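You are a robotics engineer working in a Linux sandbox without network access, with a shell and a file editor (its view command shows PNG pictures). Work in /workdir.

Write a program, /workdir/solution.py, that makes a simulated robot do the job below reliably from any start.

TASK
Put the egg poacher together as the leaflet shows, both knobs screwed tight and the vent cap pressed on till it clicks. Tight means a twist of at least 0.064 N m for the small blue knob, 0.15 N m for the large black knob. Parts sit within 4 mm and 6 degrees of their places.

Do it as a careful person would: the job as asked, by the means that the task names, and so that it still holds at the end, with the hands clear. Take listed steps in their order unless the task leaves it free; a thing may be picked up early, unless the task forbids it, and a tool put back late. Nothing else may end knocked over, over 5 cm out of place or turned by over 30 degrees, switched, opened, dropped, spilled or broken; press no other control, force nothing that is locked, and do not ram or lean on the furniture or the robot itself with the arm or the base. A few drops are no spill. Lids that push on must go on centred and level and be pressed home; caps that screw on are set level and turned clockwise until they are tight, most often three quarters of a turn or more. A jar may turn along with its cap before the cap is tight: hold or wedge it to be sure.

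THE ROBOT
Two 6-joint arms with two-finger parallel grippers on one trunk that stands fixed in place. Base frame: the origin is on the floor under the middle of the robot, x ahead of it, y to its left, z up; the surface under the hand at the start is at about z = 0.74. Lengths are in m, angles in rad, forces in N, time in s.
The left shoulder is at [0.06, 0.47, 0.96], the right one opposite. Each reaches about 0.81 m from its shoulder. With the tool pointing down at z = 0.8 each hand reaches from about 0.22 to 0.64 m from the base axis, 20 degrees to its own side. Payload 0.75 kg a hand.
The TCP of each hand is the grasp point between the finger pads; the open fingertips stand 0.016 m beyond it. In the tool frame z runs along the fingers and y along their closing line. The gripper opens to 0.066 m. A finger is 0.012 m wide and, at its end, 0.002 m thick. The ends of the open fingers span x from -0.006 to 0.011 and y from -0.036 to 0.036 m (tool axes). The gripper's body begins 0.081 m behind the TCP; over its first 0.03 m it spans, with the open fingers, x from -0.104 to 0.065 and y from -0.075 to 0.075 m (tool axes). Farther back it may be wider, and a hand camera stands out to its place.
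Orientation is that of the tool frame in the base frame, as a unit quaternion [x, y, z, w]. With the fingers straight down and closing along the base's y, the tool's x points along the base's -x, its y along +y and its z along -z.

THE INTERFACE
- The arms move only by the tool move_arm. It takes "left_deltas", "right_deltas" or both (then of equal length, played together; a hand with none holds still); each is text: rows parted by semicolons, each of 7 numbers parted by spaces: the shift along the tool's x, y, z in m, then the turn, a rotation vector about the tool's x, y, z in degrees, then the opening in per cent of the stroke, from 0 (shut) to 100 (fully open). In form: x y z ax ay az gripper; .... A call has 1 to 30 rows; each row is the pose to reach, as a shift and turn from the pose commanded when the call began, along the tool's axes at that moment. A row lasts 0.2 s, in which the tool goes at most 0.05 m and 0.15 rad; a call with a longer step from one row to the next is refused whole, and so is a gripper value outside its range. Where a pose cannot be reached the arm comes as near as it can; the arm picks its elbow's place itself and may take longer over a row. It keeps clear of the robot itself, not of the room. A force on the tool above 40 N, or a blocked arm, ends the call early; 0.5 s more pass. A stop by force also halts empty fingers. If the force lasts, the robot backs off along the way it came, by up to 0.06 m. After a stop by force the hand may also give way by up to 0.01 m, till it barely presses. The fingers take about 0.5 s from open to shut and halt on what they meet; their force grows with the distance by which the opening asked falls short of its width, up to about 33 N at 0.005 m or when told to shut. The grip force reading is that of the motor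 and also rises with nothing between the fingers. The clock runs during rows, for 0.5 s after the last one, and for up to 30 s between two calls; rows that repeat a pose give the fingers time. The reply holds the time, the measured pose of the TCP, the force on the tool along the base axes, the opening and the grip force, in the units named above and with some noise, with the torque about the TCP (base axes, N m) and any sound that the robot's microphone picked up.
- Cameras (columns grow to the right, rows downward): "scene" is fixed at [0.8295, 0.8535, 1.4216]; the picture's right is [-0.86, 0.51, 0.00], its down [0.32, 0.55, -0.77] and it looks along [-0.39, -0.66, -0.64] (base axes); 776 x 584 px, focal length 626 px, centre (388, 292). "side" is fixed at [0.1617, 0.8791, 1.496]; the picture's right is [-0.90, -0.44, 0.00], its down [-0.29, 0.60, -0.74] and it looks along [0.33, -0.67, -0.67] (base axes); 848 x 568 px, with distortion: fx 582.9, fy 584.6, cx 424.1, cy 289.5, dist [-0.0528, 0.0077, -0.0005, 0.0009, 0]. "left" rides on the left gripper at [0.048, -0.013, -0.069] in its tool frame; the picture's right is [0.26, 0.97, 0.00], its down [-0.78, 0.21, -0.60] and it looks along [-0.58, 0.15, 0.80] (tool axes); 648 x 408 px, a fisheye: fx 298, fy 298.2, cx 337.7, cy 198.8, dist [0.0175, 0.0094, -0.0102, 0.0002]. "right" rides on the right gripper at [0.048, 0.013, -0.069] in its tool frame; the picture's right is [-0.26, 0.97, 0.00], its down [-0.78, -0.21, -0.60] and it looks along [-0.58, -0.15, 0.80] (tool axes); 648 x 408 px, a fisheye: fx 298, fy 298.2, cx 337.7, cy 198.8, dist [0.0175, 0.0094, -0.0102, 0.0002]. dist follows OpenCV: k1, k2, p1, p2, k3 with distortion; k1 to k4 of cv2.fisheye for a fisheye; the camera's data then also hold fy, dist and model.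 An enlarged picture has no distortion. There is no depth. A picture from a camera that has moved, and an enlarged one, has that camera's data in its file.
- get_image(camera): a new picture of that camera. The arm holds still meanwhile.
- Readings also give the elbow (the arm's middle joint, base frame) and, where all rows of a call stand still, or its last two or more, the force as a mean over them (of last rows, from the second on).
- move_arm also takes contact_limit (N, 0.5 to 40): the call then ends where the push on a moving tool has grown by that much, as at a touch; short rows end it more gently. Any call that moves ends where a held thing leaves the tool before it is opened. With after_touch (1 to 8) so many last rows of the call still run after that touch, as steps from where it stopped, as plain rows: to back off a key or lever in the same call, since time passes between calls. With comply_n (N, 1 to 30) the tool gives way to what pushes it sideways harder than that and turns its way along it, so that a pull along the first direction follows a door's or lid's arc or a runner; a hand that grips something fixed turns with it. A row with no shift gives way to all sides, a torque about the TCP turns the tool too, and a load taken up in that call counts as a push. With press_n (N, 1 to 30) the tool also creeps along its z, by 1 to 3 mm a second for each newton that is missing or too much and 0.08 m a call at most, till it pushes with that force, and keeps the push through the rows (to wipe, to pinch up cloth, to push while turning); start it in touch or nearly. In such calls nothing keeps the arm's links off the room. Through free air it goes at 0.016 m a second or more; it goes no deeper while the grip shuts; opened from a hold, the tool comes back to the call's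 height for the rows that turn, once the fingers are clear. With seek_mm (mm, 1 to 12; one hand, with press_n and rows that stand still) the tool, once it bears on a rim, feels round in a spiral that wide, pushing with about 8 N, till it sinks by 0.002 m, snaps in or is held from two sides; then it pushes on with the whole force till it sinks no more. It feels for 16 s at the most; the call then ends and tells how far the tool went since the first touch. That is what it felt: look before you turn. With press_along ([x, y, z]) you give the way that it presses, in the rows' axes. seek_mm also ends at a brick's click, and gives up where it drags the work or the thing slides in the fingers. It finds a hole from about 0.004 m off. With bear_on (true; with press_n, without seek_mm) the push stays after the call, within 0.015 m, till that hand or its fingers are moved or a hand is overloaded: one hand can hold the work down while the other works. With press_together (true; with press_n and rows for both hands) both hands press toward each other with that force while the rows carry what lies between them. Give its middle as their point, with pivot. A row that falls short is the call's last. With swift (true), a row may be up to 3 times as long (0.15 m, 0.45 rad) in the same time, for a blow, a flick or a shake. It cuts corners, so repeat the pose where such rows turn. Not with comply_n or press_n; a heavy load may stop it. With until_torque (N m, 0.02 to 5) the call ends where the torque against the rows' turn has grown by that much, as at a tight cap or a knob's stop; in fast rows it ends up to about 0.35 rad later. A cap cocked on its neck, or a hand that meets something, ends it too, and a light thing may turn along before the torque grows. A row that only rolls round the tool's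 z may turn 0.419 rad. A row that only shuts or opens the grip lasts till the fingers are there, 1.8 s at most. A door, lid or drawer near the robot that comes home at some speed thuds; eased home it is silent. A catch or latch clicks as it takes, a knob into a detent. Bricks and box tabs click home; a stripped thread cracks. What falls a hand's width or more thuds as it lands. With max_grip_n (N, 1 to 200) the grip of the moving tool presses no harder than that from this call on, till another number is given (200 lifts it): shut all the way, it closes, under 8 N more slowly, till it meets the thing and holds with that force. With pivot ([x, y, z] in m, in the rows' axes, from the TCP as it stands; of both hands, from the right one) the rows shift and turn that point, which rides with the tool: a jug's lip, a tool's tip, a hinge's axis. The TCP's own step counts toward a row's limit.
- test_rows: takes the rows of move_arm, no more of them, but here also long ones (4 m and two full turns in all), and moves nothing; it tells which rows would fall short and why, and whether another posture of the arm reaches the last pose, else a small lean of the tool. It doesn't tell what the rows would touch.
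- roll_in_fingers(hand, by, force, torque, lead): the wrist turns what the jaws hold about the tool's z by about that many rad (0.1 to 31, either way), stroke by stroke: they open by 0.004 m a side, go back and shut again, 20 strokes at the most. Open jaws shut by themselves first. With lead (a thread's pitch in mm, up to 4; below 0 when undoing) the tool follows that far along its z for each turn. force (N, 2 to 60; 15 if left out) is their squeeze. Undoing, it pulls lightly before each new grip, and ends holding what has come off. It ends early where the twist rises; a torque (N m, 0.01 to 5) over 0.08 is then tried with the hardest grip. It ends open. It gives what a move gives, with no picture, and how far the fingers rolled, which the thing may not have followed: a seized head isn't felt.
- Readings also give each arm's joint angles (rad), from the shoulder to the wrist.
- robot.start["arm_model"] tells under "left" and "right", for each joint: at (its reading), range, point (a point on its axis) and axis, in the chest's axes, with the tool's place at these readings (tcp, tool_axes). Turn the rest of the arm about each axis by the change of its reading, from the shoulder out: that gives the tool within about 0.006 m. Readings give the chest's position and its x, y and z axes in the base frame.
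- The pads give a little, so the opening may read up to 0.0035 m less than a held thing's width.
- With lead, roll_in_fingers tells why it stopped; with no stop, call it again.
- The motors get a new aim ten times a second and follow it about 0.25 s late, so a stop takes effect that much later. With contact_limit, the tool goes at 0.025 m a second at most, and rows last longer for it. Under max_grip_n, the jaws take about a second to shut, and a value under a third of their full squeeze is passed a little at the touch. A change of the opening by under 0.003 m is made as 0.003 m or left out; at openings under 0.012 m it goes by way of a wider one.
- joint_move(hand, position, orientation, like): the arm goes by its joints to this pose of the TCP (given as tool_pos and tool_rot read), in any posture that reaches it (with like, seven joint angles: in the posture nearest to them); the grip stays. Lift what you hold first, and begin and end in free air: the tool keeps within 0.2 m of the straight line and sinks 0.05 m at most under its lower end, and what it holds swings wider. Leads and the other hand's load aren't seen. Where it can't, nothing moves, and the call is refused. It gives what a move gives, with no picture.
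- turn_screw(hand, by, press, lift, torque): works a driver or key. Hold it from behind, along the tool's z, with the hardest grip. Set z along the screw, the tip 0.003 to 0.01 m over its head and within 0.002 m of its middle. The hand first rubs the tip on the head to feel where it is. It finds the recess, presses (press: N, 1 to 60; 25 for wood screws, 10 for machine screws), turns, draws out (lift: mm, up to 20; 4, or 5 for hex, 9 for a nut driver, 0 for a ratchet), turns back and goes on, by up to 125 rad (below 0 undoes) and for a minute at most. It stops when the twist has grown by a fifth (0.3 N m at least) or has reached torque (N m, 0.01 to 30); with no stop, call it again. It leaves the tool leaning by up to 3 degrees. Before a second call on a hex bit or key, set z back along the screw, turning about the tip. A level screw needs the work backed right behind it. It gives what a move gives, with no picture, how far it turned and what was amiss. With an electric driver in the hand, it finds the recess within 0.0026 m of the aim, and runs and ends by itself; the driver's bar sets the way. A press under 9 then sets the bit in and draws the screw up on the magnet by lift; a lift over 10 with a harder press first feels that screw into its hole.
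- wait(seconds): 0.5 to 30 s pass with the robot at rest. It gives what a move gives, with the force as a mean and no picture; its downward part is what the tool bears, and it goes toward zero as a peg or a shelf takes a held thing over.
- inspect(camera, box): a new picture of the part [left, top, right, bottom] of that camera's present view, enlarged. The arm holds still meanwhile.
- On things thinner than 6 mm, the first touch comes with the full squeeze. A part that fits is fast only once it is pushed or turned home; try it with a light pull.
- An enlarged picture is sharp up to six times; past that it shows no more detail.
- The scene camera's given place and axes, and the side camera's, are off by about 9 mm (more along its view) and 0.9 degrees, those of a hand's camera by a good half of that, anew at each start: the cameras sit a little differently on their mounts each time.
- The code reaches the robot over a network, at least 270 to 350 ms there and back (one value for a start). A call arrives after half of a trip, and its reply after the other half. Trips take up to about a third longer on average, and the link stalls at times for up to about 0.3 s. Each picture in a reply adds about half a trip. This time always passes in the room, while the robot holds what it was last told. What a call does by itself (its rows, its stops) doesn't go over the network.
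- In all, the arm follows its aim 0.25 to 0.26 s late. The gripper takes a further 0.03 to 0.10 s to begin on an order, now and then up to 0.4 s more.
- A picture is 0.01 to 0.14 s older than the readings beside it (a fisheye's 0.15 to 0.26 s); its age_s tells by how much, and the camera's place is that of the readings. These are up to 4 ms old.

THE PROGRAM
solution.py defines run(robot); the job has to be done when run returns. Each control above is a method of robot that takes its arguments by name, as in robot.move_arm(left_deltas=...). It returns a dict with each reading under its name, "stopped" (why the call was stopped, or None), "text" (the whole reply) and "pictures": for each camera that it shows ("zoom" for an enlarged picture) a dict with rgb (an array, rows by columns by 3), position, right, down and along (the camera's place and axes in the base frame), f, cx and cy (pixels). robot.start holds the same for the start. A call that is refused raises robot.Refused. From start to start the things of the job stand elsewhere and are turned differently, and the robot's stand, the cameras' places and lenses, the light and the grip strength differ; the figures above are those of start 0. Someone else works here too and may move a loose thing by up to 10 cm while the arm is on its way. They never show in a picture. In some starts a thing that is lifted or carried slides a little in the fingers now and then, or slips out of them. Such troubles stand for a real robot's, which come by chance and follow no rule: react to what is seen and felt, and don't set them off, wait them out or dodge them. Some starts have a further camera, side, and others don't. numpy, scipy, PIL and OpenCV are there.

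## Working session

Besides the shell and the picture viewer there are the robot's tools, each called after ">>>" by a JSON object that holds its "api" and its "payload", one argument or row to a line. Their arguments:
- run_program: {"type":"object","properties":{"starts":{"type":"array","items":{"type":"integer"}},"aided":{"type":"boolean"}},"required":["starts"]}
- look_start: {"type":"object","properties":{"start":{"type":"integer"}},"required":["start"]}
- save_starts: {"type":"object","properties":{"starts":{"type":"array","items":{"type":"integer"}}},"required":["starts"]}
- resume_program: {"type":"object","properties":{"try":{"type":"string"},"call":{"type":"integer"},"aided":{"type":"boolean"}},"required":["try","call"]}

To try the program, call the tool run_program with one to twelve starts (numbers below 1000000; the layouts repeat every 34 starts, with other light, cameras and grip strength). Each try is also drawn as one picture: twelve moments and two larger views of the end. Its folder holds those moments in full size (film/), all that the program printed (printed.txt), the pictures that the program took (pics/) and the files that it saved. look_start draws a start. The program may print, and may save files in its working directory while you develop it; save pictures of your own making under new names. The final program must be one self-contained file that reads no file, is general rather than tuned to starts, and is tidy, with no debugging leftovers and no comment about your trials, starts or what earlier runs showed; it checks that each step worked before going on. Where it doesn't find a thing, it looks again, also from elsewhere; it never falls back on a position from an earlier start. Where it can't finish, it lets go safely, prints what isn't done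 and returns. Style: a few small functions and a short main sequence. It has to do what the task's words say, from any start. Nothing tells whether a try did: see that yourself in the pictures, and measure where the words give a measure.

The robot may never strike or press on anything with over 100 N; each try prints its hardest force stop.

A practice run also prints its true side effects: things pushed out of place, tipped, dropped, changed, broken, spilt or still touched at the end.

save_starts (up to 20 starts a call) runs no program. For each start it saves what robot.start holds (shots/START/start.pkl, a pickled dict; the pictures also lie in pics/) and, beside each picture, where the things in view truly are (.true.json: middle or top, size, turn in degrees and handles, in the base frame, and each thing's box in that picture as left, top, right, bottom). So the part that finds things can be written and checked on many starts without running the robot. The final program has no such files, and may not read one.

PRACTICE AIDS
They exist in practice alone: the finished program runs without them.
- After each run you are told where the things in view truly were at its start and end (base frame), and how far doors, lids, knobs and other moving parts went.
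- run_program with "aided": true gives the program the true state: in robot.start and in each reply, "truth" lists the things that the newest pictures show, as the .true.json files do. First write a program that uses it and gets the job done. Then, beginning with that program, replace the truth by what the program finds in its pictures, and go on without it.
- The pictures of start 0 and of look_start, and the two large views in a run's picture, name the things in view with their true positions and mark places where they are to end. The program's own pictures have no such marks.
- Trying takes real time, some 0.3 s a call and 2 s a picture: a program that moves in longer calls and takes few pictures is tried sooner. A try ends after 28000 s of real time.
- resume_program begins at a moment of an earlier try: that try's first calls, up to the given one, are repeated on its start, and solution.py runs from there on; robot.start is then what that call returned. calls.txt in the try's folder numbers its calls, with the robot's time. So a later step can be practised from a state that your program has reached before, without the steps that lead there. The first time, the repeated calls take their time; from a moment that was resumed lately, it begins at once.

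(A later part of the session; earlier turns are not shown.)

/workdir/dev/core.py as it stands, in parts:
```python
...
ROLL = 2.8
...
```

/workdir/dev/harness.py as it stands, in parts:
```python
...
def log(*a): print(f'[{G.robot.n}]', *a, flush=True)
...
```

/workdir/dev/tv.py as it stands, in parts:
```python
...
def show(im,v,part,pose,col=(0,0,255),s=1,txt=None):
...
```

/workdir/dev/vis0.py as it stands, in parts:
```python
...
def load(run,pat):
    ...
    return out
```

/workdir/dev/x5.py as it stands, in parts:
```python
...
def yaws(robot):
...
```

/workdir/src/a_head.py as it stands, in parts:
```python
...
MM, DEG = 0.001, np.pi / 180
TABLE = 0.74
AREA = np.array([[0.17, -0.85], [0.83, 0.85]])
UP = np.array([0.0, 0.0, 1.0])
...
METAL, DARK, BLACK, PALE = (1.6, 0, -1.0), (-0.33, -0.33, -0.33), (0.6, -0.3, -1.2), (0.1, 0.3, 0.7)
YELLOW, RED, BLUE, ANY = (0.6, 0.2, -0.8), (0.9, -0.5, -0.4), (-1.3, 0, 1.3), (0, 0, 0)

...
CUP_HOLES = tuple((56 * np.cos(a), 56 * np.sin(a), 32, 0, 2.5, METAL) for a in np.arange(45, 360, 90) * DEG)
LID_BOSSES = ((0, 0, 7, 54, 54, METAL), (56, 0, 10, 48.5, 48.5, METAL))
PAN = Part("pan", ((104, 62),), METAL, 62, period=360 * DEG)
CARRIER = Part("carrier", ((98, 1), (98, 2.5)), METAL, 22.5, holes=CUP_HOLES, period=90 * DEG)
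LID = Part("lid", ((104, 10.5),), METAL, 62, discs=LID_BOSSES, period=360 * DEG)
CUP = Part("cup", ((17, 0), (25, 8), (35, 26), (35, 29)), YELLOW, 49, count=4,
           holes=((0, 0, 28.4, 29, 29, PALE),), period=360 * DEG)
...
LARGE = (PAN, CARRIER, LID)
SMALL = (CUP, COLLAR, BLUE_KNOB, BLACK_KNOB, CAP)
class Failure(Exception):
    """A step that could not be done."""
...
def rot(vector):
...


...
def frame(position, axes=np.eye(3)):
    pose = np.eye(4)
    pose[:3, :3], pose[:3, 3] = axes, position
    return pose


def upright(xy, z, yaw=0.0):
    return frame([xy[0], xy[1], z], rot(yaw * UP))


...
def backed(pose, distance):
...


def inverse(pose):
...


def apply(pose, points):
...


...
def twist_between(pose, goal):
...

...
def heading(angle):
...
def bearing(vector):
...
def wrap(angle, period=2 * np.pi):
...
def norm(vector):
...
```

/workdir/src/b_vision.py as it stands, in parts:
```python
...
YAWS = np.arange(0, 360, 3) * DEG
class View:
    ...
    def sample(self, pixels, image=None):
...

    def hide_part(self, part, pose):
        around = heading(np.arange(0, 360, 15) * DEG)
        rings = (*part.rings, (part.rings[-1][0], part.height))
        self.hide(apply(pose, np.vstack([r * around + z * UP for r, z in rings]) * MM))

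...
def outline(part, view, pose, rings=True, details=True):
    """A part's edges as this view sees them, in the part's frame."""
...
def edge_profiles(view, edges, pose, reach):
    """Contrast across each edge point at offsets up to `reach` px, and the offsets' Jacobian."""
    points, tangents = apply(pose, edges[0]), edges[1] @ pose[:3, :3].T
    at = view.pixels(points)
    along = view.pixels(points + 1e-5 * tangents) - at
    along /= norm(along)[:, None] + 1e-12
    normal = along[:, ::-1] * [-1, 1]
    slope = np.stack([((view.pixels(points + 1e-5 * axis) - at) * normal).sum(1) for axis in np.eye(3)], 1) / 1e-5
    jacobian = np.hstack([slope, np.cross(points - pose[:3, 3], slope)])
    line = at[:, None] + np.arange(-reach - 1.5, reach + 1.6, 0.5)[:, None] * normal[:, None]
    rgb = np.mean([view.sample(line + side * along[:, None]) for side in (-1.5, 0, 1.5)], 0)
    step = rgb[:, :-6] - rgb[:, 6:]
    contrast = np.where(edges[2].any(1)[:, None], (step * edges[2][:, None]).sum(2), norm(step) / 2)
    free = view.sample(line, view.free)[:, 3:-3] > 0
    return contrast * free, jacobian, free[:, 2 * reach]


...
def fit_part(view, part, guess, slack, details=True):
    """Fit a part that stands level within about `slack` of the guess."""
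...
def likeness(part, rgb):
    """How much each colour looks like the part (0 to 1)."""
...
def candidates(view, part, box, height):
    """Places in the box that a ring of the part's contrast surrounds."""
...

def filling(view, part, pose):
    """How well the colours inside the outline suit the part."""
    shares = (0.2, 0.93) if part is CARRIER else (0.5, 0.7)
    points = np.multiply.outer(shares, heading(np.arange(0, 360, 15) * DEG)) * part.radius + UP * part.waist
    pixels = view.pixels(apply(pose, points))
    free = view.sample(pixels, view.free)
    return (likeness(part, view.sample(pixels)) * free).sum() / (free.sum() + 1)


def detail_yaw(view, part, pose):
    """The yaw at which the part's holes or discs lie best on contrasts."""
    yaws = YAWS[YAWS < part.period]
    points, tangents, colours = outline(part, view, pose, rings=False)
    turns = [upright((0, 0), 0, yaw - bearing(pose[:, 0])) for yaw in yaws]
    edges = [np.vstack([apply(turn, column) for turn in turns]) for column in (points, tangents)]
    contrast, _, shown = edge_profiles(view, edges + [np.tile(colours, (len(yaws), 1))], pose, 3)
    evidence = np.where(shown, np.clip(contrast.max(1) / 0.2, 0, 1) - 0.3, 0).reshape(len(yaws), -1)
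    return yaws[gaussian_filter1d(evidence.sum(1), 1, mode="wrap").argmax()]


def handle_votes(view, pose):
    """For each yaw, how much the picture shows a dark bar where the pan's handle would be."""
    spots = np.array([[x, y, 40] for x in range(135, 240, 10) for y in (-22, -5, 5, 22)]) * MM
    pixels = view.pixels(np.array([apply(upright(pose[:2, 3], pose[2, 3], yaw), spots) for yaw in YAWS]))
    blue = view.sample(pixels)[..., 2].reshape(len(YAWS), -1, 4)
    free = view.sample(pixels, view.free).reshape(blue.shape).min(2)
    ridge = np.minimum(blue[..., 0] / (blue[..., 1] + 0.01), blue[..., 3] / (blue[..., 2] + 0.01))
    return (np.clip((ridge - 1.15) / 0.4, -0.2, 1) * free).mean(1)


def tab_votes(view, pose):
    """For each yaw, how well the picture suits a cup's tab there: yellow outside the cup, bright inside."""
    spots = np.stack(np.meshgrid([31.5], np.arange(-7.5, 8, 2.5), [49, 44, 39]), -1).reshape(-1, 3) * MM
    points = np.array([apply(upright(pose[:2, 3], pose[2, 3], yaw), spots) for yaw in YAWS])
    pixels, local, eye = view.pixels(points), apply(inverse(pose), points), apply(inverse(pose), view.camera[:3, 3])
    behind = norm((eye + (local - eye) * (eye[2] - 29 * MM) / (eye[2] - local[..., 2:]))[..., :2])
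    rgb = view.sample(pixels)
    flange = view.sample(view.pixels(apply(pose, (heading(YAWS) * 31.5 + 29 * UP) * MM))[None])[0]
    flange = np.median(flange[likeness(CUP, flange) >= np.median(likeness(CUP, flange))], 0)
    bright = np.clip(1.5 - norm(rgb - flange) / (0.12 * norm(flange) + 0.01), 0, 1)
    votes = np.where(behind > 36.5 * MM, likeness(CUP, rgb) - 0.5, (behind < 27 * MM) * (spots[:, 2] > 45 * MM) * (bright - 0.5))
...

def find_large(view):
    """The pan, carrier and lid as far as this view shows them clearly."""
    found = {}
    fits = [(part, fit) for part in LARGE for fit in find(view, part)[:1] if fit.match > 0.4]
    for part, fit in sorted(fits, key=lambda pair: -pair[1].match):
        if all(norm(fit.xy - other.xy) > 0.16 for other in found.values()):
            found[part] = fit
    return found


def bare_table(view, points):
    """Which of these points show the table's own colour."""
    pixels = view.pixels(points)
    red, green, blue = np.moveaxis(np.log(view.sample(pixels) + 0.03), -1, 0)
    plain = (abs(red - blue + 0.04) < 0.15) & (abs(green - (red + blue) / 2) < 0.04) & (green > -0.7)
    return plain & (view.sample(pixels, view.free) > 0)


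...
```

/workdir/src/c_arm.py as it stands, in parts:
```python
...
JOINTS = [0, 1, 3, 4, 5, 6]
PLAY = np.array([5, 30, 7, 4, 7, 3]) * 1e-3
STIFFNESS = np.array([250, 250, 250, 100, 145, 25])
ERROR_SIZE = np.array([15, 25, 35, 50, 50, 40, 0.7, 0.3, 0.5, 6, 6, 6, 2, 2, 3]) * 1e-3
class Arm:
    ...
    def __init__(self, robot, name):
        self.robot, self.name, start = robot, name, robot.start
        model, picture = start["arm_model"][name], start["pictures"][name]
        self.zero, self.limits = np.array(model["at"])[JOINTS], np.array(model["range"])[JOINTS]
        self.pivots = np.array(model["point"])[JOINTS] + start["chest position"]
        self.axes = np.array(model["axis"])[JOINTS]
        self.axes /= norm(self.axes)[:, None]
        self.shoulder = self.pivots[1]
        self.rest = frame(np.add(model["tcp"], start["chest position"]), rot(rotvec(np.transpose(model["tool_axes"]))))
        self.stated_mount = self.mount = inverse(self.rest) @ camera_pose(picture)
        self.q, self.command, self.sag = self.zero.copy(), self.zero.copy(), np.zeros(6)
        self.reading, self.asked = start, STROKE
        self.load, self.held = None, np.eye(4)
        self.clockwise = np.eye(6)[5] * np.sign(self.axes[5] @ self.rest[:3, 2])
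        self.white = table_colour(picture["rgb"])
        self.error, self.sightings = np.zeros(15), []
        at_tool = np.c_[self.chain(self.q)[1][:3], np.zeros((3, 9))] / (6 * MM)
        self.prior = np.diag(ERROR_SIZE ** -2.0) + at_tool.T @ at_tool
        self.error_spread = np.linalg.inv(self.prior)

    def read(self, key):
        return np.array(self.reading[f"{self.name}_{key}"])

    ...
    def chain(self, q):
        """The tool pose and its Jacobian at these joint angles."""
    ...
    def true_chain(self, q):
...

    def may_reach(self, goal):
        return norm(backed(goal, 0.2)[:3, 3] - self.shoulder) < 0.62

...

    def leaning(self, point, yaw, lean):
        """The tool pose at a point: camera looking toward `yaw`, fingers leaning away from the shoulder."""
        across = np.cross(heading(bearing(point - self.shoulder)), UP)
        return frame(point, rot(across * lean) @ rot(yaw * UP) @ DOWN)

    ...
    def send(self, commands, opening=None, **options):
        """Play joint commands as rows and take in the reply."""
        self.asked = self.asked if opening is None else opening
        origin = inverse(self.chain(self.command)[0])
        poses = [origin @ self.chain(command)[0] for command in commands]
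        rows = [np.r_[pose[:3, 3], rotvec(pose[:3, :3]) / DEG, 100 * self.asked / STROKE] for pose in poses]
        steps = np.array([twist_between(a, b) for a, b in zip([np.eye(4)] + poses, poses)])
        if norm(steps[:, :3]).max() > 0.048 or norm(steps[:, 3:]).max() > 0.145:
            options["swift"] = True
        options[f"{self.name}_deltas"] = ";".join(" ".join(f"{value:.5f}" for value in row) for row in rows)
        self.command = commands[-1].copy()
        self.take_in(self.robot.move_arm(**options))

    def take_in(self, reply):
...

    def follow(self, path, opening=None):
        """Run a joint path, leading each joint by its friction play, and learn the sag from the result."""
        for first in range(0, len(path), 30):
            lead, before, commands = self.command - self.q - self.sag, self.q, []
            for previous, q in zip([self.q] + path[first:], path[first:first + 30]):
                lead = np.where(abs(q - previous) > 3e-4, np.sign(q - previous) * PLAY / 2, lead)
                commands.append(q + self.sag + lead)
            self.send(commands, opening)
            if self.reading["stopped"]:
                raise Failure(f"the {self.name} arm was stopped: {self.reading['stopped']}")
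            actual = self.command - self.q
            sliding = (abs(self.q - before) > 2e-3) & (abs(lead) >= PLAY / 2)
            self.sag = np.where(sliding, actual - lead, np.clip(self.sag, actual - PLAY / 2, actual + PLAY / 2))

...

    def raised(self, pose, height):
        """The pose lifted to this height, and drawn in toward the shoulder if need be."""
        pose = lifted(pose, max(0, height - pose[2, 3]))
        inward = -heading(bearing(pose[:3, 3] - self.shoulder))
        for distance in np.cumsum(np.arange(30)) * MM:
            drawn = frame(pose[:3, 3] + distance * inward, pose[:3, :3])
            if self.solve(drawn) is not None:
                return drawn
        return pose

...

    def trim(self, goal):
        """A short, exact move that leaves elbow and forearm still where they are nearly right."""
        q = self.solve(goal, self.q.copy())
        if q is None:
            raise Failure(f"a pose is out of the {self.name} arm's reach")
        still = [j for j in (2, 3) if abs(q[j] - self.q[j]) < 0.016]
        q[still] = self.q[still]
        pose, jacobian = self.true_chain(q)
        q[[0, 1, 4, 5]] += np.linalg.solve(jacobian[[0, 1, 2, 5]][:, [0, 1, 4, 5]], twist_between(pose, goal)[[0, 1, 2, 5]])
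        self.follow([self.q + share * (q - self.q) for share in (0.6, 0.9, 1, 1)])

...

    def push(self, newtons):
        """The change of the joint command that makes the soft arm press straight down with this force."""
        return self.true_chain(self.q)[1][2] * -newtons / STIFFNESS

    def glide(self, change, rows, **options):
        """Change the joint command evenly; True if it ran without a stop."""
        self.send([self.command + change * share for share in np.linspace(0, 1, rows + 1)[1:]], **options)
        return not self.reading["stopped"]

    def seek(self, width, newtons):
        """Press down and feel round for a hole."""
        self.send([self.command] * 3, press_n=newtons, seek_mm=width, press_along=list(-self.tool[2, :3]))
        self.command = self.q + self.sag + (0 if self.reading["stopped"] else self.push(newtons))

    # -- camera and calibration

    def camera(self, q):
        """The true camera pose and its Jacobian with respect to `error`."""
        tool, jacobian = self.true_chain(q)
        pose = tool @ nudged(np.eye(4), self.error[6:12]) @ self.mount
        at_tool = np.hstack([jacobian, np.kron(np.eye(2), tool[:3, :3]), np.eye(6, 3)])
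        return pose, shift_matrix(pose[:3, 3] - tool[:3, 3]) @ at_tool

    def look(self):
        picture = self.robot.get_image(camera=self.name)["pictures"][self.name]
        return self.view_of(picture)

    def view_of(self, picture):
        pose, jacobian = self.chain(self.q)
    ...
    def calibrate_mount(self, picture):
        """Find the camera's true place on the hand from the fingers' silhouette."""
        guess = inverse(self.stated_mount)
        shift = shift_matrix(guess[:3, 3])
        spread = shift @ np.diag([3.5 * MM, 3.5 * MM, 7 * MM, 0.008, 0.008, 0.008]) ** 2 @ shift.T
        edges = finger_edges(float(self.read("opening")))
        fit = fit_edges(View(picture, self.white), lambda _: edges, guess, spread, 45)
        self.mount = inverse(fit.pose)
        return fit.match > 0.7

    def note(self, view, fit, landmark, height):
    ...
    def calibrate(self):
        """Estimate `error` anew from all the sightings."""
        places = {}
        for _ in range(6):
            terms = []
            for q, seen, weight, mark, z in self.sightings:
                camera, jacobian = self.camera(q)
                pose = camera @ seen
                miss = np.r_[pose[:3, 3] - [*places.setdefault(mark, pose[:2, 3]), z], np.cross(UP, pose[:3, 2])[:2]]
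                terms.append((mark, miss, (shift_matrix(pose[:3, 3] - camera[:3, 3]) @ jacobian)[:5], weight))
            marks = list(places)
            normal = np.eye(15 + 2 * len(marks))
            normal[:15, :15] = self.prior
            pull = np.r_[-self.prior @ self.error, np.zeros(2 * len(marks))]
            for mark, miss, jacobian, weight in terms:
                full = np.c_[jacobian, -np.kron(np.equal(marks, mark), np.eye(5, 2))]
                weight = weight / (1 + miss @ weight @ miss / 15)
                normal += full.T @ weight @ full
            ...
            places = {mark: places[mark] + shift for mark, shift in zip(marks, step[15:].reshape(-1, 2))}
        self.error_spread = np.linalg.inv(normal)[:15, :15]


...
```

```bash
cd /workdir; rm -rf /tmp/src_ctx5; cp -r src /tmp/src_ctx5; python3 - <<'EOF'
import re
def sub(path, old, new, count=1):
    s=open(path).read(); assert old in s, (path, old[:60]); open(path,'w').write(s.replace(old,new,count))
def between(path, start, end, new):
    s=open(path).read(); i=s.index(start); j=s.index(end,i); open(path,'w').write(s[:i]+new+s[j:])
A,B,C='src/a_head.py','src/b_vision.py','src/c_arm.py'
sub(A,'YELLOW, RED, BLUE, ANY = (0.6, 0.2, -0.8), (0.9, -0.5, -0.4), (-1.3, 0, 1.3), (0, 0, 0)','YELLOW, RED, BLUE, BOSS = (0.6, 0.2, -0.8), (0.9, -0.5, -0.4), (-1.3, 0, 1.3), (2, -2, 0)')
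sub(A,'LID_BOSSES = ((0, 0, 7, 54, 54, METAL), (56, 0, 10, 48.5, 48.5, METAL))','LID_BOSSES = ((0, 0, 7, 54, 54, BOSS), (56, 0, 10, 48.5, 48.5, BOSS))')
sub(B,'    contrast = np.where(edges[2].any(1)[:, None], (step * edges[2][:, None]).sum(2), norm(step) / 2)\n','')
sub(B,'    step = rgb[:, :-6] - rgb[:, 6:]\n','    contrast = ((rgb[:, :-6] - rgb[:, 6:]) * edges[2][:, None]).sum(2)\n')
sub(B,'''    def hide_part(self''','''    def colours(self, points):
        """The colours at a table of points, and which of them show."""
        pixels = self.pixels(points)
        return self.sample(pixels), self.sample(pixels, self.free)

    def hide_part(self''')
between(B,'def filling(','def find_large(','''def filling(view, part, pose):
    """How well the colours inside the outline suit the part."""
    shares = (0.2, 0.93) if part is CARRIER else (0.5, 0.7)
    points = np.multiply.outer(shares, heading(np.arange(0, 360, 15) * DEG)) * part.radius + UP * part.waist
    rgb, free = view.colours(apply(pose, points))
    return (likeness(part, rgb) * free).sum() / (free.sum() + 1)


def spun(points):
    """The points at each of the trial yaws."""
    return np.array([points @ rot(-yaw * UP) for yaw in YAWS])


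def detail_votes(view, part, origin):
    """For each yaw, how well the part's holes or discs lie on contrasts."""
    points, tangents, colours = outline(part, view, frame(origin), rings=False)
    edges = np.vstack(spun(points)), np.vstack(spun(tangents)), np.tile(colours, (len(YAWS), 1))
    contrast, _, shown = edge_profiles(view, edges, frame(origin), 2)
    evidence = np.where(shown, np.clip(contrast.max(1) / 0.2, 0, 1) - 0.3, 0).reshape(len(YAWS), -1)
    return (evidence - np.median(evidence, 0)).mean(1) * 2


def handle_votes(view, origin):
    """For each yaw, how much the picture shows a dark bar where the pan's handle would be."""
    spots = np.array([[x, y, 40] for y in (-22, 22, -5, 5) for x in range(135, 240, 10)]) * MM
    rgb, free = view.colours(origin + spun(spots))
    beside, bar = np.moveaxis(rgb[..., 2].reshape(len(YAWS), 2, 2, -1), 1, 0)
    ridge = np.minimum((beside / (bar + 0.01) - 1.15) / 0.4, (beside - 0.4) / 0.1).min(1)
    return (np.clip(ridge, -0.2, 1) * free.reshape(len(YAWS), 4, -1).min(1)).mean(1)


def tab_votes(view, origin):
    """For each yaw, how well the picture suits a cup's tab there: steps at its sides, yellow beyond the flange."""
    eye = view.camera[:3, 3] - origin

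    def on_flange(spots):
        local = spun(np.array(spots) * MM)
        return eye + (local - eye) * (eye[2] - 29 * MM) / (eye[2] - local[..., 2:])

    profile = [(31.5, z) for z in range(30, 47, 4)] + [(30.5, 48), (32.5, 48)]
    sides = on_flange([[x, y, z] for y in (-9, 9) for x, z in profile])
    turn = max(norm(eye) / 6.3, 0.048) * UP
    (one, one_free), (other, other_free) = (view.colours(origin + sides @ rot(side * turn)) for side in (-1, 1))
    steps = np.clip(norm(one - other) / (0.075 * norm(one + other) + 0.02), 0, 1) - 0.25
    face = on_flange([[31.5, y, z] for y in np.arange(-7.5, 8, 2.5) for z in (39, 44, 48)])
    rgb, free = view.colours(origin + face)
    yellow = (norm(face[..., :2]) > 36.5 * MM) * (likeness(CUP, rgb) - 0.5)
    return (steps * one_free * other_free).mean(1) + (yellow * free).mean(1)


def yaw_votes(view, part, origin):
    if part in (CARRIER, LID):
        return detail_votes(view, part, origin)
    return tab_votes(view, origin) if part is CUP else handle_votes(view, origin)


def elected(votes):
    """The yaw that the votes point to."""
    smooth = gaussian_filter1d(votes, 1.5, mode="wrap")
    near = abs(wrap(YAWS - YAWS[smooth.argmax()])) < 20 * DEG
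    return bearing(near * np.maximum(smooth - 0.6 * smooth.max(), 0) @ heading(YAWS))


def find(view, part, box=AREA, height=TABLE, bare=True):
    """Well-matching fits of the part standing inside the box, best first. A bare part shows its own colour."""
    fits = []
    for xy in candidates(view, part, box, height):
        if bare and filling(view, part, upright(xy, height)) < 0.3:
            continue
        fit = fit_part(view, part, upright(xy, height), 8 * MM if part in LARGE else 4 * MM, part in SMALL)
        if part in (CARRIER, LID):
            yaw = elected(detail_votes(view, part, fit.pose[:3, 3]))
            fit = fit_part(view, part, upright(fit.xy, height, yaw), 3 * MM)
        fresh = all(norm(fit.xy - other.xy) > part.radius for other in fits)
        if fresh and fit.match > 0.25 and fit.shown > 0.45 and (not bare or filling(view, part, fit.pose) > 0.35):
            fits.append(fit)
    return sorted(fits, key=lambda fit: -fit.match)


''')
sub(B,'''    pixels = view.pixels(points)
    red, green, blue = np.moveaxis(np.log(view.sample(pixels) + 0.03), -1, 0)
    plain = (abs(red - blue + 0.04) < 0.15) & (abs(green - (red + blue) / 2) < 0.04) & (green > -0.7)
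    return plain & (view.sample(pixels, view.free) > 0)''','''    rgb, free = view.colours(points)
    red, green, blue = np.moveaxis(np.log(rgb + 0.03), -1, 0)
    return (abs(red - blue + 0.04) < 0.15) & (abs(green - (red + blue) / 2) < 0.04) & (green > -0.7) & (free > 0)''')

# ---- arm
sub(C,'PLAY = np.array([5, 30, 7, 4, 7, 3]) * 1e-3\n','ROLL = 2.85\n')
sub(C,'''        self.error, self.sightings = np.zeros(15), []
''','''        self.error, self.sightings, self.landmarks, self.mount_match = np.zeros(15), [], {}, 0
''')
sub(C,'''        self.error_spread = np.linalg.inv(self.prior)

''','''        self.error_spread = np.linalg.inv(self.prior)
        self.calibrate_mount(picture)

''')
between(C,'    def may_reach(','    def leaning(','''    def play(self, q):
        """How far each joint's command can go to and fro before friction lets the joint follow."""
        reach = norm(self.chain(q)[0][:2, 3] - self.shoulder[:2])
        return np.array([4, 82 * reach, 14, 5, 8, 5]) * 1e-3

    def solve(self, goal, q=None, spare=0.2):
        """Joint angles for a tool pose, or None where it is out of reach with so much bend to spare."""
        if norm(backed(goal, 0.2)[:3, 3] - self.shoulder) > 0.62:
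            return None
        if q is None:
            swing = -bearing(goal[:3, 3] - self.shoulder)
            q = np.array([swing, 0.7, 1.3, 0, 1.1, wrap(swing + bearing(-goal[:3, 0]))])
        for _ in range(20):
            pose, jacobian = self.true_chain(q)
            miss = twist_between(pose, goal)
            if abs(miss).max() < 1e-5:
                q = np.r_[q[:5], np.clip(wrap(q[5]), -3, 3)]
                inside = (q > self.limits[:, 0] + 0.03) & (q < self.limits[:, 1] - 0.03)
                return q if inside.all() and q[2] > 0.1 + spare and q[4] > 0.05 + spare / 2 else None
            step = np.linalg.solve(jacobian.T @ jacobian + 1e-7 * np.eye(6), jacobian.T @ miss)
            q = q + step * min(1, 0.4 / abs(step).max())
        return None

    def solve_all(self, goals):
        """Joint angles for all these poses, or None unless there is room for corrections at each."""
        joints = []
        for goal in goals:
            joints.append(self.solve(goal))
            if joints[-1] is None or abs(joints[-1][5]) > ROLL:
                return None
        return np.array(joints)

    def must_solve(self, goal, q=None):
        q = self.solve(goal, q, spare=0)
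        if q is None:
            raise Failure(f"a pose is out of the {self.name} arm's reach")
        return q

''')
sub(C,'''                return pose
        return None

    # -- motion''','''                return pose
        raise Failure(f"a place is out of the {self.name} arm's reach")

    # -- motion''')
sub(C,'''        self.command = commands[-1].copy()
        self.take_in(self.robot.move_arm(**options))
''','''        try:
            reply = self.robot.move_arm(**options)
        except self.robot.Refused as refusal:
            raise Failure(f"a move was refused ({refusal})") from refusal
        self.command = commands[-1].copy()
        self.take_in(reply)
''')
between(C,'    def follow(','    def raised(','''    def follow(self, path, opening=None, free=True):
        """Run a joint path, leading each joint by its play; in free air, learn the sag from the result."""
        for first in range(0, len(path), 30):
            rows = path[first:first + 30]
            half, before, commands = self.play(rows[-1]) / 2, self.q, []
            lead = np.clip(self.command - self.q - self.sag, -half, half)
            for previous, q in zip([self.q] + rows, rows):
                lead = np.where(abs(q - previous) > 3e-4, np.sign(q - previous) * half, lead)
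                commands.append(q + self.sag + lead)
            self.send(commands, opening)
            if self.reading["stopped"]:
                raise Failure(f"the {self.name} arm was stopped: {self.reading['stopped']}")
            if free:
                lag = self.command - self.q
                sliding = (abs(self.q - before) > 2e-3) & (abs(lead) >= half)
                self.sag = np.where(sliding, lag - lead, np.clip(self.sag, lag - half, lag + half))

    def move(self, *goals, opening=None, speed=1.0):
        """Go through these tool poses in straight lines, more gently with a load."""
        shift, turn = np.multiply((0.032, 0.09) if self.load else (0.045, 0.25), speed)
        path = [self.q]
        for goal in goals:
            start, end = path[-1], self.must_solve(goal)
            origin = self.true_chain(start)[0]
            swing = max(abs(end - start).max(), norm(twist_between(origin, goal)[3:]))
            size = max(norm(goal[:3, 3] - origin[:3, 3]) / shift, swing / turn)
            for t in np.linspace(0, 1, int(size + 2.5) + 1)[1:]:
                share = t * t * (2.5 - 1.5 * t) if size > 2 else t * (2 - t)
                q = start + share * (end - start)
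                on_line = frame(origin[:3, 3] + share * (goal[:3, 3] - origin[:3, 3]), self.true_chain(q)[0][:3, :3])
                exact = self.solve(on_line, q)
                path.append(q if exact is None else exact)
        self.follow(path[1:], opening)

''')
between(C,'    def trim(','        still = [','''    def trim(self, goal, free=True):
        """A short, exact move that leaves elbow and forearm still where they are nearly right."""
        q = self.must_solve(goal, self.q)
''')
sub(C,'for share in (0.6, 0.9, 1, 1)])','for share in (0.6, 0.9, 1, 1)], free=free)')
between(C,'    def push(','    # -- camera and calibration','''    def glide(self, change, rows, **options):
        """Change the joint command evenly; True if it ran without a stop."""
        self.send([self.command + change * share for share in np.linspace(0, 1, rows + 1)[1:]], **options)
        return not self.reading["stopped"]

    def bear(self, newtons):
        """Make the soft arm press straight down with about this force; with none, its joints rest where they are."""
        push = self.true_chain(self.q)[1][2] * -newtons / STIFFNESS
        push[1] += np.sign(push[1]) * self.play(self.q)[1] / 2
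        self.glide(self.q + self.sag + push - self.command, 2 + int(newtons / 5))

    def stir(self, width):
        """Feel round in a widening spiral, by waist and wrist alone, and come back to its middle."""
        spiral = heading(np.linspace(0, 7 * np.pi, 29))[:, :2] * np.linspace(0.4 * width, width, 29)[:, None]
        changes = np.zeros((30, 6))
        changes[:29, [0, 4]] = np.linalg.solve(self.true_chain(self.q)[1][:2, [0, 4]], spiral.T).T
        self.send(self.command + changes + np.sign(np.diff(changes, axis=0, prepend=0)) * self.play(self.q) / 2)

''')
sub(C,'''        picture = self.robot.get_image(camera=self.name)["pictures"][self.name]
        return''','''        picture = self.robot.get_image(camera=self.name)["pictures"][self.name]
        if self.mount_match < 0.7 and not self.load:
            self.calibrate_mount(picture)
        return''')
sub(C,'''        self.mount = inverse(fit.pose)
        return fit.match > 0.7
''','''        if fit.match > self.mount_match:
            self.mount, self.mount_match = inverse(fit.pose), fit.match
''')
sub(C,'        self.error_spread = np.linalg.inv(normal)[:15, :15]','        self.error_spread, self.landmarks = np.linalg.inv(normal)[:15, :15], places')
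EOF
python3 - <<'EOF'
import pickle,numpy as np
D=pickle.load(open('/tmp/play.pkl','rb')); print(type(D),len(D)); print(D[0] if isinstance(D,list) else list(D)[:3])
L=pickle.load(open('/tmp/loads.pkl','rb')) if False else None
EOF
cat dev/play.py | head -40
```

```text
<class 'list'> 1068
{'run': '017_start0', 'n': 1, 'h': 'left', 'q': array([ 0.34743512, -0.09832199,  1.89522258,  0.06628839,  1.50436475,
        0.33899981]), 'lag': array([-0.00338594, -0.00874723, -0.00178045, -0.00488056,  0.00812038,
       -0.00336401]), 'last': array([-0.36927082, -0.26850922,  0.34184213,  0.06088783,  0.07136513,
       -0.3759342 ]), 'dq': array([-0.36588488, -0.25976199,  0.34362258,  0.06576839,  0.06324475,
       -0.37257019]), 'd': np.float64(0.29092642515953615), 'z': np.float64(1.000373866517327), 'op': 0.066, 'F': array([ 6.4, -2.6, -0.1]), 'mono': array([ True,  True,  True,  True,  True,  True]), 'rows': 5}
"""Reconstruct joint commands from logged rows; collect (q, command - q, last direction)."""
import sys; sys.path.insert(0,'/workdir/dev')
from tv import *
def ik(a,goal,q):
    for _ in range(30):
        p,J=a.chain(q); m=twist_between(p,goal)
        if abs(m).max()<1e-7: break
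        q=q+np.linalg.solve(J.T@J+1e-9*np.eye(6),J.T@m)
    return q
def collect(run):
    L=pickle.load(open(f'{run}/log.pkl','rb')); s=int(run.split('start')[-1].split('_')[0]); r=Fake(s%34)
    for h in('left','right'): L[0][2]['pictures'][h]['rgb']=r.start['pictures'][h]['rgb']
    r.start=L[0][2]; A={h:Arm(r,h) for h in('left','right')}; out=[]
    for name,k,rep in L[1:]:
        if name!='move_arm': continue
        for h,a in A.items():
            if h+'_deltas' not in k: continue
            rows=[np.array(x.split(),float) for x in k[h+'_deltas'].split(';')]; o=a.chain(a.command)[0]; cs=[a.command]
            for x in rows: cs.append(ik(a,o@frame(x[:3],rot(x[3:6]*DEG)),cs[-1]))
            q0=a.q; a.command=cs[-1]; a.take_in(rep)
            if rep['stopped'] or 'press_n' in k:
                if 'press_n' in k: return out
                continue
            cs=np.array(cs); run_=np.zeros(6)
            for j in range(6):   # length of the last monotonic run of the command
                d=np.diff(cs[:,j])[::-1]; d=d[abs(d)>2e-4]
                if len(d): sg=np.sign(d[0]); n=np.argmax(np.r_[np.sign(d)!=sg,True]); run_[j]=d[:n].sum()
            T=a.chain(a.q)[0]
            out.append(dict(run=run[5:],n=rep['n'],h=h,q=a.q.copy(),lag=a.command-a.q,last=run_,dq=a.q-q0,d=norm(T[:2,3]-a.shoulder[:2]),z=T[2,3],op=rep[h+'_opening'],F=np.array(rep[h+'_force']),mono=abs(run_-(cs[-1]-cs[0]))<2e-3,rows=len(rows)))
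    return out
if __name__=='__main__':
    D=[x for run in sorted(glob.glob('runs/017_*')) for x in collect(run)]; pickle.dump(D,open('/tmp/play.pkl','wb')); print(len(D))
    for j in range(6):
        print('joint',j)
        for lo,hi in((.2,.4),(.4,.47),(.47,.53),(.53,.58),(.58,.7)):
            o=[]
            for sg in(1,-1):
                v=np.array([x['lag'][j] for x in D if lo<=x['d']<hi and x['op']>.017 and (x['last'][j]*sg>[.02,.1,.04,.02,.03,.03][j] or x['mono'][j] and x['dq'][j]*sg>.006)])*1000
                o.append('%3d: %s'%(len(v),np.percentile(v,[15,50,85]) if len(v)>2 else ''))
            print('  d',lo,hi,' + ',o[0].ljust(28),' - ',o[1])
```

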